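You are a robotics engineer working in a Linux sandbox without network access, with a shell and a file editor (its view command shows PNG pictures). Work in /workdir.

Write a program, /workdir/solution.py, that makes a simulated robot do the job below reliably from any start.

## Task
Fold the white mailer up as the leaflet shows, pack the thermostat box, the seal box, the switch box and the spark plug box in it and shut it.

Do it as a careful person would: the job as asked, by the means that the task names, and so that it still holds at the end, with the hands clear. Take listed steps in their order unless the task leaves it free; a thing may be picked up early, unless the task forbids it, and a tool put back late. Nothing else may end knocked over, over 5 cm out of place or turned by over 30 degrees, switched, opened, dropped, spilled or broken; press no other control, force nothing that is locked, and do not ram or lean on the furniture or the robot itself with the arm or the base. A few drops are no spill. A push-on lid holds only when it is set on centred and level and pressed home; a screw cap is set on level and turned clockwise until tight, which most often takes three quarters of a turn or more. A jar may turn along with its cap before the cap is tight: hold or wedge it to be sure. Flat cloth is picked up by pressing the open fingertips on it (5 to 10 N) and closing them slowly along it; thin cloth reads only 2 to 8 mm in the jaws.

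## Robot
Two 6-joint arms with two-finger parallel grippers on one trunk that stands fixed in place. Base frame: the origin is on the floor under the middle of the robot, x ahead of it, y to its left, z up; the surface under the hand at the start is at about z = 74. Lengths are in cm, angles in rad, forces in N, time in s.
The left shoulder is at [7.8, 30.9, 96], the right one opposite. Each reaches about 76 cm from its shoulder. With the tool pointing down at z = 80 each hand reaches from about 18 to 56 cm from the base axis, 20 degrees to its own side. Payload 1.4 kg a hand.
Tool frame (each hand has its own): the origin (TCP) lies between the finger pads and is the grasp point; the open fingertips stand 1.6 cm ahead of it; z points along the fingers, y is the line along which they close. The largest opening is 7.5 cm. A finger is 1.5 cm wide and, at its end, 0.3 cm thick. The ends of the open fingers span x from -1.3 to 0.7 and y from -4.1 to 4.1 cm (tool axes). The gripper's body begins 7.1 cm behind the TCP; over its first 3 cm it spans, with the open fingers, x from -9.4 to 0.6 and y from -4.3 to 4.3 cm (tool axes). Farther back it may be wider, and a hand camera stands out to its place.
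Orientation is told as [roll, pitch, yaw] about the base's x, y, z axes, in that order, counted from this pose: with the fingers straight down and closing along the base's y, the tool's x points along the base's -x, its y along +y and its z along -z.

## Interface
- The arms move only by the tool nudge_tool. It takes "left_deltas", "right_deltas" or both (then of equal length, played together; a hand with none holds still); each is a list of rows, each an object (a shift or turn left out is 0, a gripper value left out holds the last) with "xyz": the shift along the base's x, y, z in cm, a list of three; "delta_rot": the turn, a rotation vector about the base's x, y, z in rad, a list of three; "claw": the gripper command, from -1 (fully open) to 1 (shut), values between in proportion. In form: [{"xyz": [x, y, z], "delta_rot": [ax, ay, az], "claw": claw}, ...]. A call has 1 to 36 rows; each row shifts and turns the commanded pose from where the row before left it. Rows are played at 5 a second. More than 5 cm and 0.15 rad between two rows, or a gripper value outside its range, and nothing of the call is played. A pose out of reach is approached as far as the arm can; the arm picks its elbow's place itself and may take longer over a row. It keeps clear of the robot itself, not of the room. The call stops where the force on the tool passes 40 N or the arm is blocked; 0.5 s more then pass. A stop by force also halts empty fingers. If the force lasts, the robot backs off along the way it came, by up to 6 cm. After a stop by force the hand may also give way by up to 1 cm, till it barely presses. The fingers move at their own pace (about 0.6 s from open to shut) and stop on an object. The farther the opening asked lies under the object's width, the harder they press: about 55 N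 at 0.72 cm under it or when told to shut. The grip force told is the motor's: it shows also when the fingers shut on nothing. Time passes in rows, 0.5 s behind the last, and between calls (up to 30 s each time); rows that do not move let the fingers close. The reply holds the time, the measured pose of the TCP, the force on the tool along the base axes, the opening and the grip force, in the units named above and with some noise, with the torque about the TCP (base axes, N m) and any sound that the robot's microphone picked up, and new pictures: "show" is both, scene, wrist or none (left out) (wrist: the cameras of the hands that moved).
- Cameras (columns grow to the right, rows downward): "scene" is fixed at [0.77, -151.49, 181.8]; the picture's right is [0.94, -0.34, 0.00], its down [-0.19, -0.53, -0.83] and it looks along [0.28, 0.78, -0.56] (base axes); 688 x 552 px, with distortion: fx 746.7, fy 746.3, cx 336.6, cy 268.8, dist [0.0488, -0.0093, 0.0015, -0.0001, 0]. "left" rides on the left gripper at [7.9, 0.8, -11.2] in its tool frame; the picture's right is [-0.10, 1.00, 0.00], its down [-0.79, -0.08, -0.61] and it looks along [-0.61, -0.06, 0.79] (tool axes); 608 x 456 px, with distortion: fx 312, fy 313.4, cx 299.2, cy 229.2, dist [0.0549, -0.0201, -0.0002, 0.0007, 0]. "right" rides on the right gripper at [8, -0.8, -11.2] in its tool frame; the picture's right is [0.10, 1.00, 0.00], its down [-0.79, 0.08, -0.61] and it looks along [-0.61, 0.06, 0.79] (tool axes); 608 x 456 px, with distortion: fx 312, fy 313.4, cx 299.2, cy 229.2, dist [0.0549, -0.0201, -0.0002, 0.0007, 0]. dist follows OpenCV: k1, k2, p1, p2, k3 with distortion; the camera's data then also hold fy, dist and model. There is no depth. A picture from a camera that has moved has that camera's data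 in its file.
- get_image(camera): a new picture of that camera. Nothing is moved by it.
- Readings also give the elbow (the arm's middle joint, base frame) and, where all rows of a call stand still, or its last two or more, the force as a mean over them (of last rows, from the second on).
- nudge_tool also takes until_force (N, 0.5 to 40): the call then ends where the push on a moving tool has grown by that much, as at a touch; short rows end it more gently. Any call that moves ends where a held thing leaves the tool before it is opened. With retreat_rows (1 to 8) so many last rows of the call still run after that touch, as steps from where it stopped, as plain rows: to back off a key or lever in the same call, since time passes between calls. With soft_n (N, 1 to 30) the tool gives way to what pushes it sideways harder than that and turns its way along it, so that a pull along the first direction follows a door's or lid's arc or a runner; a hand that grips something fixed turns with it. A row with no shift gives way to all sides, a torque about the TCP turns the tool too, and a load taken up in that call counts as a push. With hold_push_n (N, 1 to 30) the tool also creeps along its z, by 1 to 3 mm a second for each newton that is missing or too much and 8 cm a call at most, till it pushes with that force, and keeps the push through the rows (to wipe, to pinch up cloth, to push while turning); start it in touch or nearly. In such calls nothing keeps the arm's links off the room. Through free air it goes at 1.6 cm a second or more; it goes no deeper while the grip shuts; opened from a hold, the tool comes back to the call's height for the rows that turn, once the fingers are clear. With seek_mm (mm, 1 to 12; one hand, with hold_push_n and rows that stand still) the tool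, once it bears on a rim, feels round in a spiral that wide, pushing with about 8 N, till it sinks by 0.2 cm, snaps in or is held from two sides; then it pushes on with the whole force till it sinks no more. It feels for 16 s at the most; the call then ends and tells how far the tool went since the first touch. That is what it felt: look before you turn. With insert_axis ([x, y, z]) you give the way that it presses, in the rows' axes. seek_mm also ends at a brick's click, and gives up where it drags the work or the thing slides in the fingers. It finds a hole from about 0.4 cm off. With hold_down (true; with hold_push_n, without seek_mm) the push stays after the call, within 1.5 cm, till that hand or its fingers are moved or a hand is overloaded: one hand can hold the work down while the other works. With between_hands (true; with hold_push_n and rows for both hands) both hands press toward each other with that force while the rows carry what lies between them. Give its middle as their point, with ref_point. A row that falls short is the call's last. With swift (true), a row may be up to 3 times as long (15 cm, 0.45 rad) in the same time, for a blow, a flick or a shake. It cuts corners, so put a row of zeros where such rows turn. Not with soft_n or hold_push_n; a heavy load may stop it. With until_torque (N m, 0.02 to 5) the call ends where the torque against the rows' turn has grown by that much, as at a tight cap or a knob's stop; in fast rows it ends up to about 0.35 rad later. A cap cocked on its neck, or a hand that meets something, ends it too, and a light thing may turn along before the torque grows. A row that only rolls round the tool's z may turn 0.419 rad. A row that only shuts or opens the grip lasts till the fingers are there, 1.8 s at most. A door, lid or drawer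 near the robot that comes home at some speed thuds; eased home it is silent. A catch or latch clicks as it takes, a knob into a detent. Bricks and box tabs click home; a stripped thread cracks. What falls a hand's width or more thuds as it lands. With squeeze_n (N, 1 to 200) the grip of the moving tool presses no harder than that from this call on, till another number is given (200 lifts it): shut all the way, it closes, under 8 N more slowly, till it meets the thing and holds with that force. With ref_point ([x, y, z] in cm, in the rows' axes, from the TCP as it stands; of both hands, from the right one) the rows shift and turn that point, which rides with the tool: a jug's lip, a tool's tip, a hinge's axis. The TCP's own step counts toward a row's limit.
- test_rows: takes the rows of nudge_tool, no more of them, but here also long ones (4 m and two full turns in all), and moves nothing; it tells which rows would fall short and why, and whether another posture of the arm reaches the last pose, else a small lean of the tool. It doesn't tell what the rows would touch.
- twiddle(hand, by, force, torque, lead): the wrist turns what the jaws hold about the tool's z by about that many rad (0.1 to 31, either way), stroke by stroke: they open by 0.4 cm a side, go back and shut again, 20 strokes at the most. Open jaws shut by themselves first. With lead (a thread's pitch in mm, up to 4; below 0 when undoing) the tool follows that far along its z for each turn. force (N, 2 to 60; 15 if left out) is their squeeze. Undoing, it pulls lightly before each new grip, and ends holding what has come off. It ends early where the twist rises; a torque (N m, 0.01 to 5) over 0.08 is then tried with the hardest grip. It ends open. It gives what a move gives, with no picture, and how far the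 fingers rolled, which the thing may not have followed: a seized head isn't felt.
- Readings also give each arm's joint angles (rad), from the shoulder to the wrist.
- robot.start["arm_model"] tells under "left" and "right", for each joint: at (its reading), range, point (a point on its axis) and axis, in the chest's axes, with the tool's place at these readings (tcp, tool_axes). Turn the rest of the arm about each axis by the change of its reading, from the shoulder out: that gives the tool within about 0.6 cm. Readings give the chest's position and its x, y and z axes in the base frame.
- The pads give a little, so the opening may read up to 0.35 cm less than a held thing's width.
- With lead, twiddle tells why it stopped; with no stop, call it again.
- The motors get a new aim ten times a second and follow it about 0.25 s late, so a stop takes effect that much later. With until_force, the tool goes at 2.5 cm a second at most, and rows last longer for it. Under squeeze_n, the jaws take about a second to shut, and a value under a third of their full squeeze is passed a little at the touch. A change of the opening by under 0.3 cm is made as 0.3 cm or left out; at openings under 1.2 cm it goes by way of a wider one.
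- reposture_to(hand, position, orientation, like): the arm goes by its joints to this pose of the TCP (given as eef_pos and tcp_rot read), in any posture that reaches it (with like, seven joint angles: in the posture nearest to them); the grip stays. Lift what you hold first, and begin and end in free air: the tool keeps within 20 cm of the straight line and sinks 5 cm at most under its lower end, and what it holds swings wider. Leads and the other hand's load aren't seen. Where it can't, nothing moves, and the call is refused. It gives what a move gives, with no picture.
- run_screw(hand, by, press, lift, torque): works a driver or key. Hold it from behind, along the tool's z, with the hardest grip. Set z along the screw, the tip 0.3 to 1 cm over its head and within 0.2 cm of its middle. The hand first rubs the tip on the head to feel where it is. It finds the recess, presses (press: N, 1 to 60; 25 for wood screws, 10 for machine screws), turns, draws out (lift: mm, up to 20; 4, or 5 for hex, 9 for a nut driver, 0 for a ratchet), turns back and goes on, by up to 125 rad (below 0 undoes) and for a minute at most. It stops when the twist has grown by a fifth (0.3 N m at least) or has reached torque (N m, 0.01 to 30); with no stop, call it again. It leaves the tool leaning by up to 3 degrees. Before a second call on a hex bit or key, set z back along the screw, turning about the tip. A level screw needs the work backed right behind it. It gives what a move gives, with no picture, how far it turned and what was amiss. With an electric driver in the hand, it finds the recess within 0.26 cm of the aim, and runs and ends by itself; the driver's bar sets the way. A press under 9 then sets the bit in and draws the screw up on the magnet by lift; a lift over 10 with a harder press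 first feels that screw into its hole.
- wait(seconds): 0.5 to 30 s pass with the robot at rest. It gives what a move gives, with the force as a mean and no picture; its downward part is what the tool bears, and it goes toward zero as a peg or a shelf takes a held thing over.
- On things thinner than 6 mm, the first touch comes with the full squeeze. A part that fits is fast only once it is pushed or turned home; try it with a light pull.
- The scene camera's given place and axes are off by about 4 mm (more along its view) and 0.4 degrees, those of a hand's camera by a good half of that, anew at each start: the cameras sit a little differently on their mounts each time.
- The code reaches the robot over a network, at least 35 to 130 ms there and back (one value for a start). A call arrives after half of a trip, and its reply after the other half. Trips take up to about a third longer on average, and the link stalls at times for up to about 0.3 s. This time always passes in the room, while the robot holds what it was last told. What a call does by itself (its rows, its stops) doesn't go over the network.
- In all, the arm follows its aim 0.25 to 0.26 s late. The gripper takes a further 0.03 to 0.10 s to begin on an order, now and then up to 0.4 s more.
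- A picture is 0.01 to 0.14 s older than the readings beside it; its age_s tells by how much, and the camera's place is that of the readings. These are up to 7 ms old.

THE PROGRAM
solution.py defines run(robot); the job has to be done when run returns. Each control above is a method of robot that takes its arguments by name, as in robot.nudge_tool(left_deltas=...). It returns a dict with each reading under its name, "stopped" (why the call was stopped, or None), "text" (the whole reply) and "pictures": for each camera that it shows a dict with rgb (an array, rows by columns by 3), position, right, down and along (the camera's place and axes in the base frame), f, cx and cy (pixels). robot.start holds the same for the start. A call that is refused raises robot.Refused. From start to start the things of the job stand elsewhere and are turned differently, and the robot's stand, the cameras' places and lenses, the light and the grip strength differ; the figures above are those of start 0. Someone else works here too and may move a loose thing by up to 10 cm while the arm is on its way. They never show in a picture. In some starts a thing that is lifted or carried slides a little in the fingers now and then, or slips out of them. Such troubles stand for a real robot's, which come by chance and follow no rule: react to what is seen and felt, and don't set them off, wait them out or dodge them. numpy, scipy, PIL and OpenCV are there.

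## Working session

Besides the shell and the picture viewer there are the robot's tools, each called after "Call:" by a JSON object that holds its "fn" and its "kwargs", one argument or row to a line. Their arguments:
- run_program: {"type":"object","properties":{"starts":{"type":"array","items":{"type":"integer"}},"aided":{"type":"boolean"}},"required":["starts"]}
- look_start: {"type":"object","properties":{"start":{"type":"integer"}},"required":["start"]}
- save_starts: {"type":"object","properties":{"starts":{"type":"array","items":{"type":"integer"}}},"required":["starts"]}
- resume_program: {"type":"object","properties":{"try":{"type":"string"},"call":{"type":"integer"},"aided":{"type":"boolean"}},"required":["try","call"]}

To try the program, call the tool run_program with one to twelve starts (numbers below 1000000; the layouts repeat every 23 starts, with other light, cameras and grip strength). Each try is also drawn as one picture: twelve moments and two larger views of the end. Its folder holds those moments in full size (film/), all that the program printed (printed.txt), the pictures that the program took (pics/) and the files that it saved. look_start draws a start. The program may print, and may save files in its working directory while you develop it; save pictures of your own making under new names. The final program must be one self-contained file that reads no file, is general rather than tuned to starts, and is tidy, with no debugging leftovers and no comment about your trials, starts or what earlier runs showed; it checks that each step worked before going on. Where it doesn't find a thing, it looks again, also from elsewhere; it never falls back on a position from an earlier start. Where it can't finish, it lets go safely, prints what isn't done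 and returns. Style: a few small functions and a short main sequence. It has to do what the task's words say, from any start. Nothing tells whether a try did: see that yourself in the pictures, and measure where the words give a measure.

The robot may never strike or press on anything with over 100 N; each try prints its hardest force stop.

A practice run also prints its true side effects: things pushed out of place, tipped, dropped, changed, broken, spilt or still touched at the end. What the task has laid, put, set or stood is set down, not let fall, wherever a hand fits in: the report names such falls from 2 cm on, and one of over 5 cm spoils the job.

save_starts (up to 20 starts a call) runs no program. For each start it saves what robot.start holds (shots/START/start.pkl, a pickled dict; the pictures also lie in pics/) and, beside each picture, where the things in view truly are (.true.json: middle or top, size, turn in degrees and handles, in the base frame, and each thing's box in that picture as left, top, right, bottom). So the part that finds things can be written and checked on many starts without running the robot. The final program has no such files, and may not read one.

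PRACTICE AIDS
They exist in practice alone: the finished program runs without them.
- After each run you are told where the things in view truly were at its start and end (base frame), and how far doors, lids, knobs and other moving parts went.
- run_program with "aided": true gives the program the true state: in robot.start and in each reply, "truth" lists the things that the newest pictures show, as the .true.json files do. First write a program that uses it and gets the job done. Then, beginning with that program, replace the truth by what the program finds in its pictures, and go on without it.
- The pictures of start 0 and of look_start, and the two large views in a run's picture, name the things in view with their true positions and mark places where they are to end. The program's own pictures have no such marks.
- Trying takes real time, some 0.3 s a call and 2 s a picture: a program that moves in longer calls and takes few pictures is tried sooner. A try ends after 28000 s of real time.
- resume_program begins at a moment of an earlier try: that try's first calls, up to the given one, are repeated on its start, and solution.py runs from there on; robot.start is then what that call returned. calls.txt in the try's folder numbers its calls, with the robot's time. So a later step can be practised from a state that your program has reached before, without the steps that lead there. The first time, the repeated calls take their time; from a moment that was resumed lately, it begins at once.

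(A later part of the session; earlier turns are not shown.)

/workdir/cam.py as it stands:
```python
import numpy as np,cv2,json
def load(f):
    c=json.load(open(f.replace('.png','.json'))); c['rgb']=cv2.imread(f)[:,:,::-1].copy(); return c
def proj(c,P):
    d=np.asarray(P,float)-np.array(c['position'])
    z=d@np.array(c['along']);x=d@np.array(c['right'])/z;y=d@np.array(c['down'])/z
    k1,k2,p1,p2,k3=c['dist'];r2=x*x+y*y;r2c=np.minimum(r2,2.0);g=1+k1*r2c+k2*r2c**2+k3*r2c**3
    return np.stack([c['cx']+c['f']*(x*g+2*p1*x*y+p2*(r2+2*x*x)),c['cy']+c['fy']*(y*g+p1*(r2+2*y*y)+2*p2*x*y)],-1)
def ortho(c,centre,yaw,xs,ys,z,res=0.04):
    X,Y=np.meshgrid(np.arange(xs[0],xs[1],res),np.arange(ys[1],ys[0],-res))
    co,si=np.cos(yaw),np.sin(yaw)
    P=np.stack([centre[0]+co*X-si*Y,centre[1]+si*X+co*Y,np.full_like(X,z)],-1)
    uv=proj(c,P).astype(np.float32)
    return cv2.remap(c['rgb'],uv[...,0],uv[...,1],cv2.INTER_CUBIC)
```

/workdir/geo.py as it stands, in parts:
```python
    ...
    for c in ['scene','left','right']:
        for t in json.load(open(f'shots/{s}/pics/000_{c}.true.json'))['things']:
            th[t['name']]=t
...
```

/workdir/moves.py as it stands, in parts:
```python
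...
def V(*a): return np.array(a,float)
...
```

View /tmp/a.png

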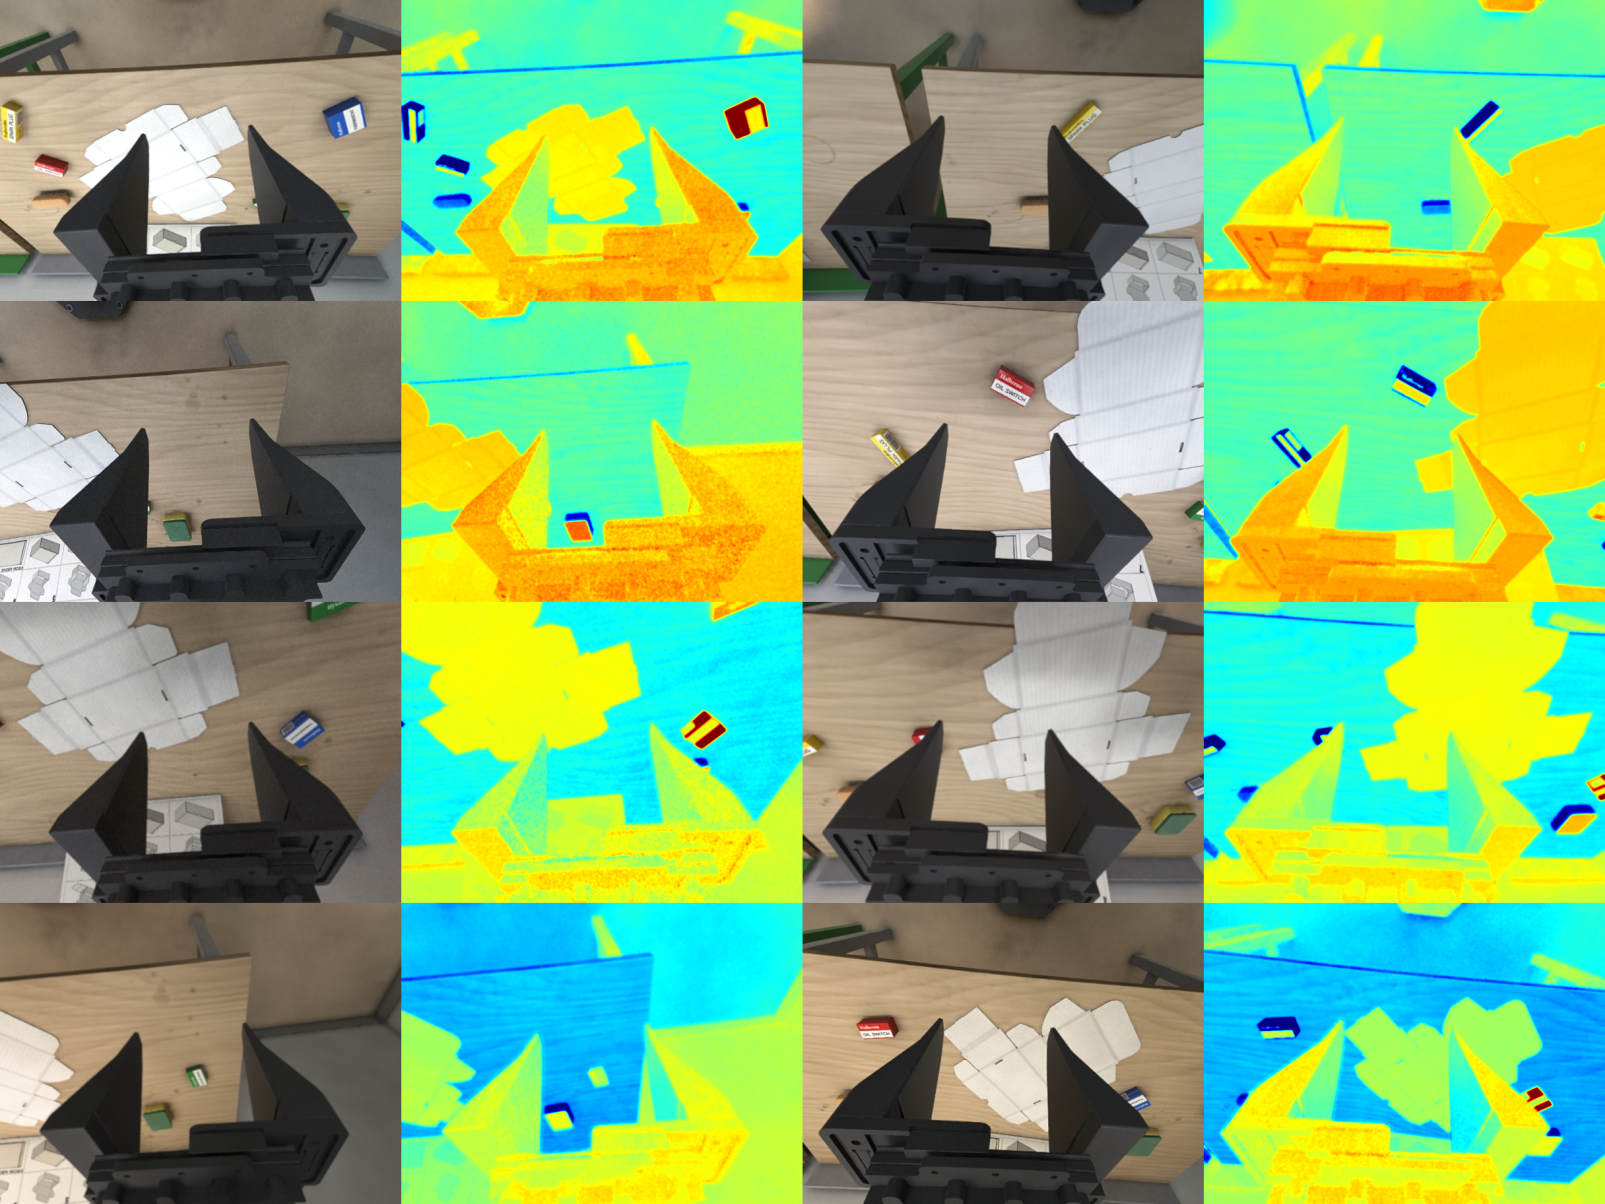

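```bash
cd /workdir; cat > t1.py <<'E'
from cam import *
T=[]
for s in range(24):
    c=load(f'shots/{s}/pics/000_scene.png')
    im=ortho(c,(0,0),np.pi/2*3,(-80,80),(10,100),74,res=.4)[...,::-1].copy()
    px=lambda x,y:(int((-y+80)/.4),int((100-x)/.4))
    for x in (25,50,70): cv2.line(im,px(x,-80),px(x,80),(0,0,255),1)
    for y in (-60,-40,0,40,60): cv2.line(im,px(10,y),px(100,y),(255,0,0),1)
    cv2.putText(im,str(s),(4,16),0,.6,(0,255,255),2);T.append(im)
cv2.imwrite('/tmp/a.png',np.vstack([np.hstack(T[i:i+4]) for i in range(0,24,4)]))
E
python3 t1.py
```

```text
(no output)
```

View /tmp/a.png

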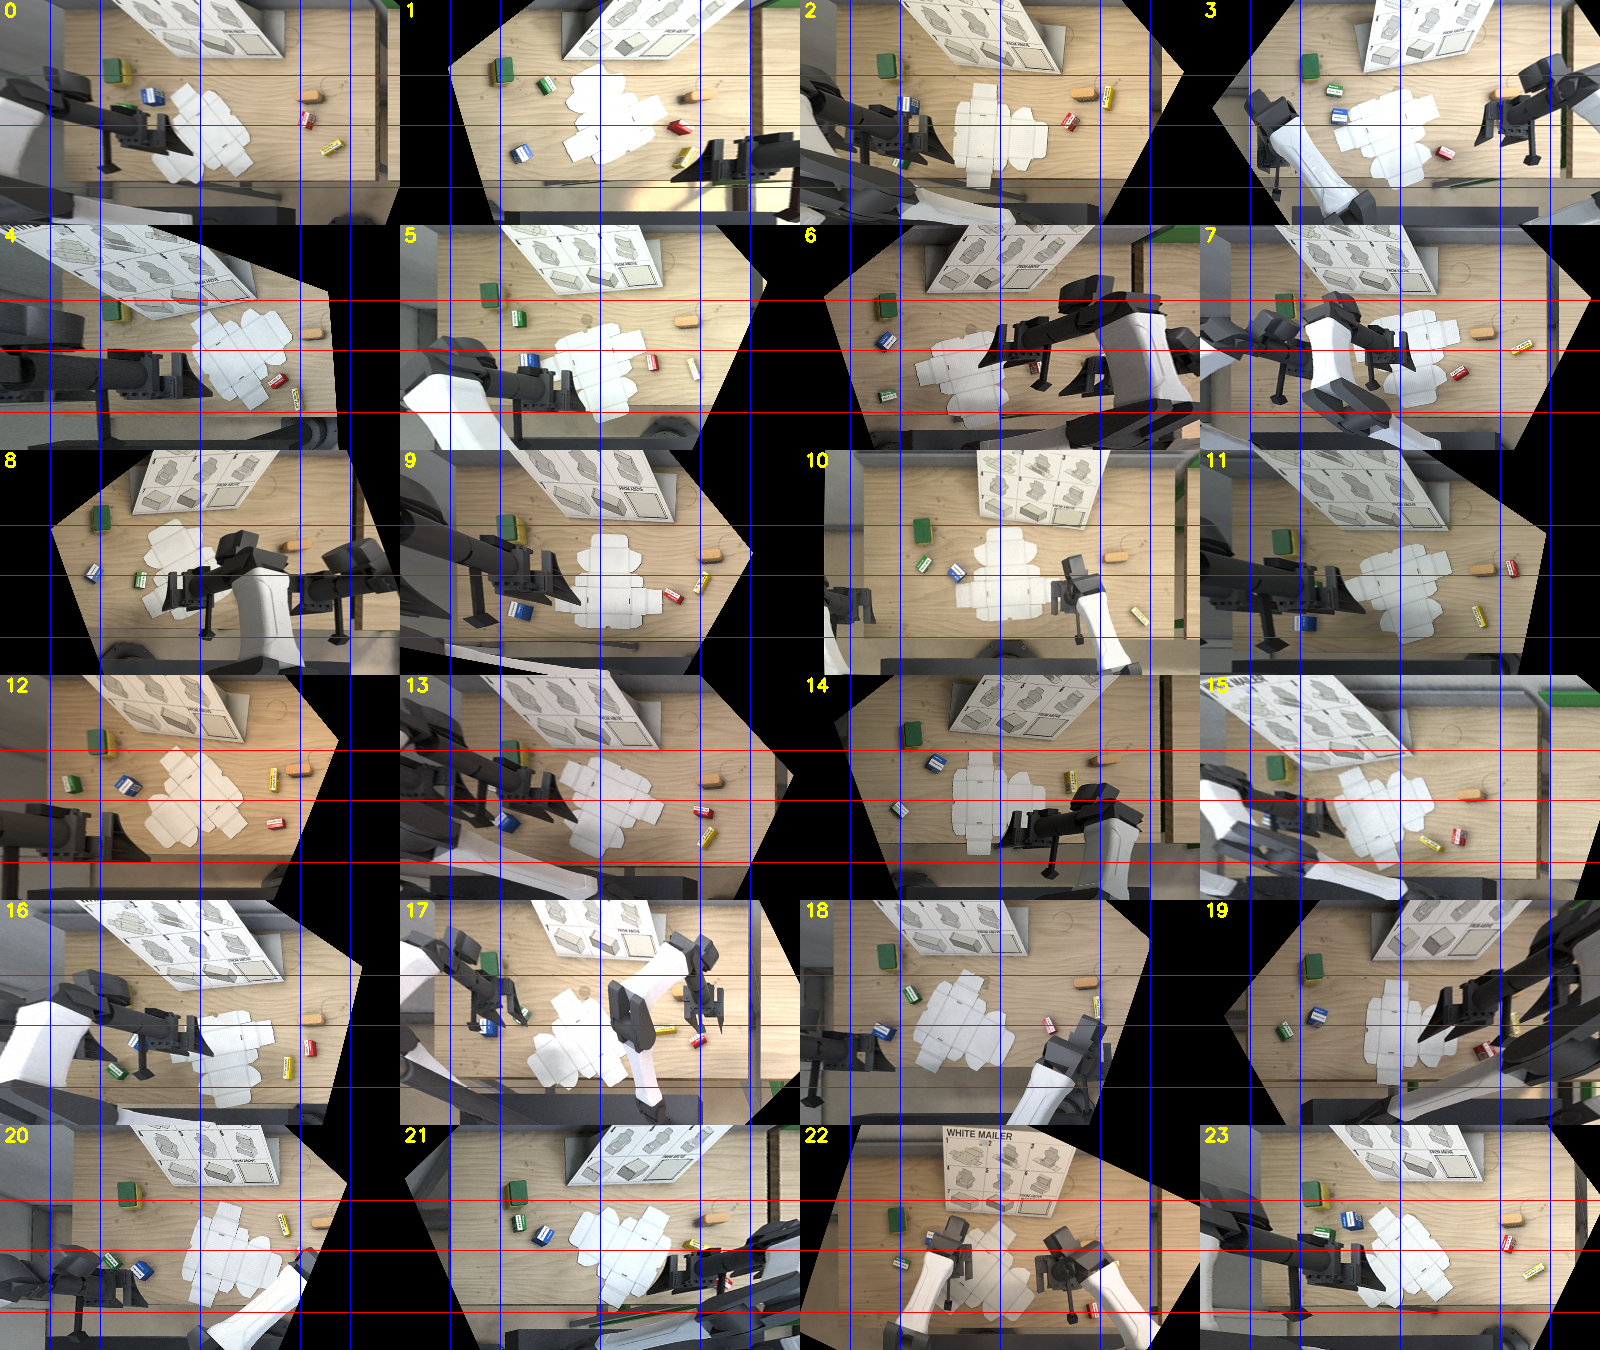

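```bash
cd /workdir; cat runs/*/log.txt | grep ">>" | sed 's/[0-9.]\+/N/g' | sort | uniq -c | sort -rn | cut -c1-420 | head -20
cat > t1.py <<'E'
from cam import *
import glob
np.set_printoptions(precision=2,suppress=True,linewidth=200)
import matplotlib
E
cat > t1.py <<'E'
from cam import *
import glob
np.set_printoptions(precision=2,suppress=True,linewidth=200)
T={}
hand=[];plot={}
for f in sorted(glob.glob('shots/*/pics/000_[lr]*.png')):
    c=load(f);im=cv2.GaussianBlur(c['rgb'].astype(np.float32),(0,0),.8);r,g,b=im.transpose(2,0,1);V=im.max(2)
    u=(b-r)/(b+r+10);v=(2*g-r-b)/(2*g+r+b+20)
    own=np.percentile(V[425:455,200:420],[50,95]);fing=max(np.percentile(V[330:345,115:135],90),np.percentile(V[330:345,495:520],90))
    ok=V>90;hand.append([*own,fing,np.median(V[:200]),np.percentile(u[ok],25),np.percentile(v[ok],50)])
    for x in json.load(open(f.replace('.png','.true.json')))['things']:
        if x['name'].startswith('white'): continue
        k=[k for k in x if 'box' in k or 'picture' in k][0];l,t,rr,bb=[int(a) for a in x[k]]
        if min(l,t)<12 or rr>596 or bb>330: continue
        T.setdefault(x['name'],[]).append(cv2.resize(c['rgb'][t-12:bb+12,l-12:rr+12,::-1],(80,80)))
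        sl=np.s_[t-8:bb+8,l-8:rr+8];m=V[sl]>70;P=plot.setdefault(x['name'],np.zeros((320,320)))
        P+=np.histogram2d(v[sl][m]-hand[-1][5],u[sl][m]-hand[-1][4],320,[[-.8,.8],[-.8,.8]])[0]
hand=np.array(hand);print(np.percentile(hand,[0,10,50,90,100],axis=0));print(np.percentile(hand[:,2]/hand[:,1],[0,50,100]),np.percentile(hand[:,2]/hand[:,3],[0,50,100]))
rows=[np.hstack((v+[v[0]*0]*20)[:20]) for v in T.values()]
pl=[]
for k,P in plot.items():
    im=cv2.applyColorMap(np.clip(np.log1p(P)*60,0,255).astype(np.uint8)[::-1],cv2.COLORMAP_HOT)
    for i in range(0,320,40): cv2.line(im,(i,0),(i,320),(90,90,0));cv2.line(im,(0,i),(320,i),(90,90,0))
    cv2.putText(im,k,(4,14),0,.5,(255,255,255));pl.append(im)
pl=(pl+[pl[0]*0]*5)[:5]
cv2.imwrite('/tmp/a.png',np.vstack(rows+[np.hstack(pl)]))
E
python3 t1.py
```

```text
     10   >> ['the left forearm leant on something, up to N N']
      6   >> ['heard: click']
      6   >> None ['the right forearm leant on something, up to N N']
      4   >> ['stopped in row N (right hand): the held thing left the tool; the commanded pose is now the measured one']
      2   >> ['stopped in row N (left hand): the held thing left the tool; the commanded pose is now the measured one']
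      2   >> ['left hand out of reach, approached as far as the arm can: row N (row N: the arm would meet the other arm; short by N cm and N rad)']
      1   >> stopped in row N (left hand): the held thing left the tool; the commanded pose is now the measured one ['stopped in row N (left hand): the held thing left the tool; the commanded pose is now the measured one']
      1   >> stopped in row N (left hand): the force on the tool passed its limit at N N (the readings are from after the stop); the commanded pose is now the measured one ['stops so far: N, the hardest at N N', 'stopped in row N (left hand): the force on the tool passed its limit at N N (the readings are from after the stop); the commanded pose is now the measured one']
      1   >> ['stops so far: N, the hardest at N N', 'stopped in row N (right hand): the force on the tool passed its limit at N N (the readings are from after the stop); the commanded pose is now the measured one']
      1   >> ['stops so far: N', 'stopped in row N (left hand): the arm was blocked (hand on something outside); the commanded pose is now the measured one']
      1   >> None ['right hand out of reach, approached as far as the arm can: row N (row N: the arm would meet the other arm; short by N cm and N rad)']Traceback (most recent call last):
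  File "/workdir/t1.py", line 13, in <module>
    k=[k for k in x if 'box' in k or 'picture' in k][0];l,t,rr,bb=[int(a) for a in x[k]]
      ~~~~~~~~~~~~~~~~~~~~~~~~~~~~~~~~~~~~~~~~~~~~~~^^^
IndexError: list index out of range
```

View /tmp/a.png

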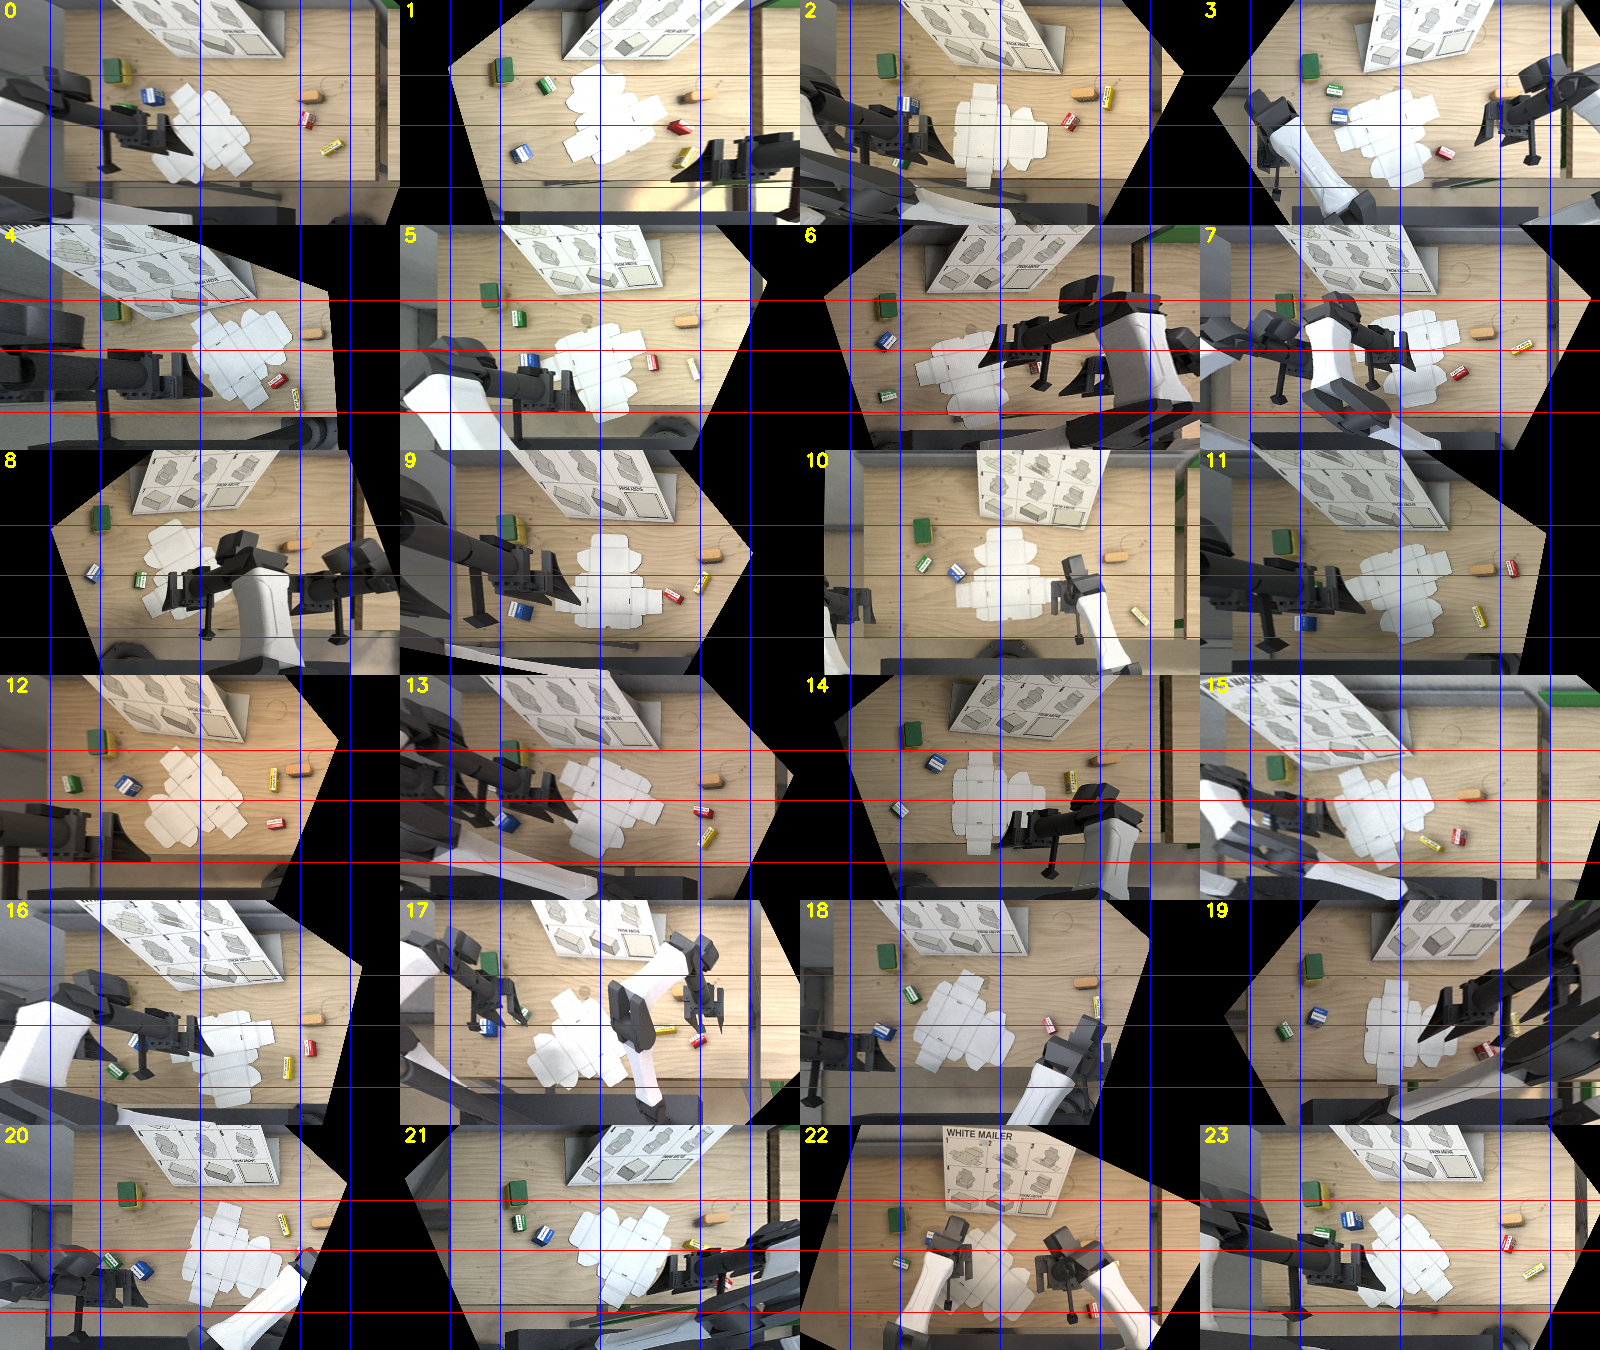

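```bash
cd /workdir; python3 -c "
import json;d=json.load(open('shots/1/pics/000_left.true.json'));print({k:(v if k!='things' else v[:2]) for k,v in d.items()})" | cut -c1-700
```

```text
{'time_s': 0.0, 'things': [{'name': 'white mailer', 'centre': [49.1, -5.1, 74.1], 'size': [17.6, 10.3, 0.3], 'yaw': -63.0, 'tilt': 0, 'foot_top_z': [74.0, 74.3], 'box': [168, 195, 298, 275]}, {'name': 'thermostat box', 'centre': [38.8, 33.1, 75.3], 'size': [5.6, 5.2, 2.6], 'yaw': -150.0, 'tilt': 0, 'foot_top_z': [74.0, 76.6], 'box': [488, 146, 556, 211]}]}
```

```bash
cd /workdir; sed -i "s/        if x\['name'\].startswith('white'): continue/        if x['name'].startswith('white') or 'box' not in x: continue/" t1.py; python3 t1.py
```

```text
[[ 24.23  41.15  37.22 115.86  -0.21  -0.  ]
 [ 30.35  48.68  43.39 123.69  -0.2    0.  ]
 [ 40.64  62.08  68.32 156.05  -0.15   0.01]
 [ 56.68  74.01 124.33 188.69  -0.11   0.02]
 [ 73.9   83.32 181.92 198.48  -0.08   0.04]]
[0.59 1.18 2.69] [0.21 0.45 1.04]
```

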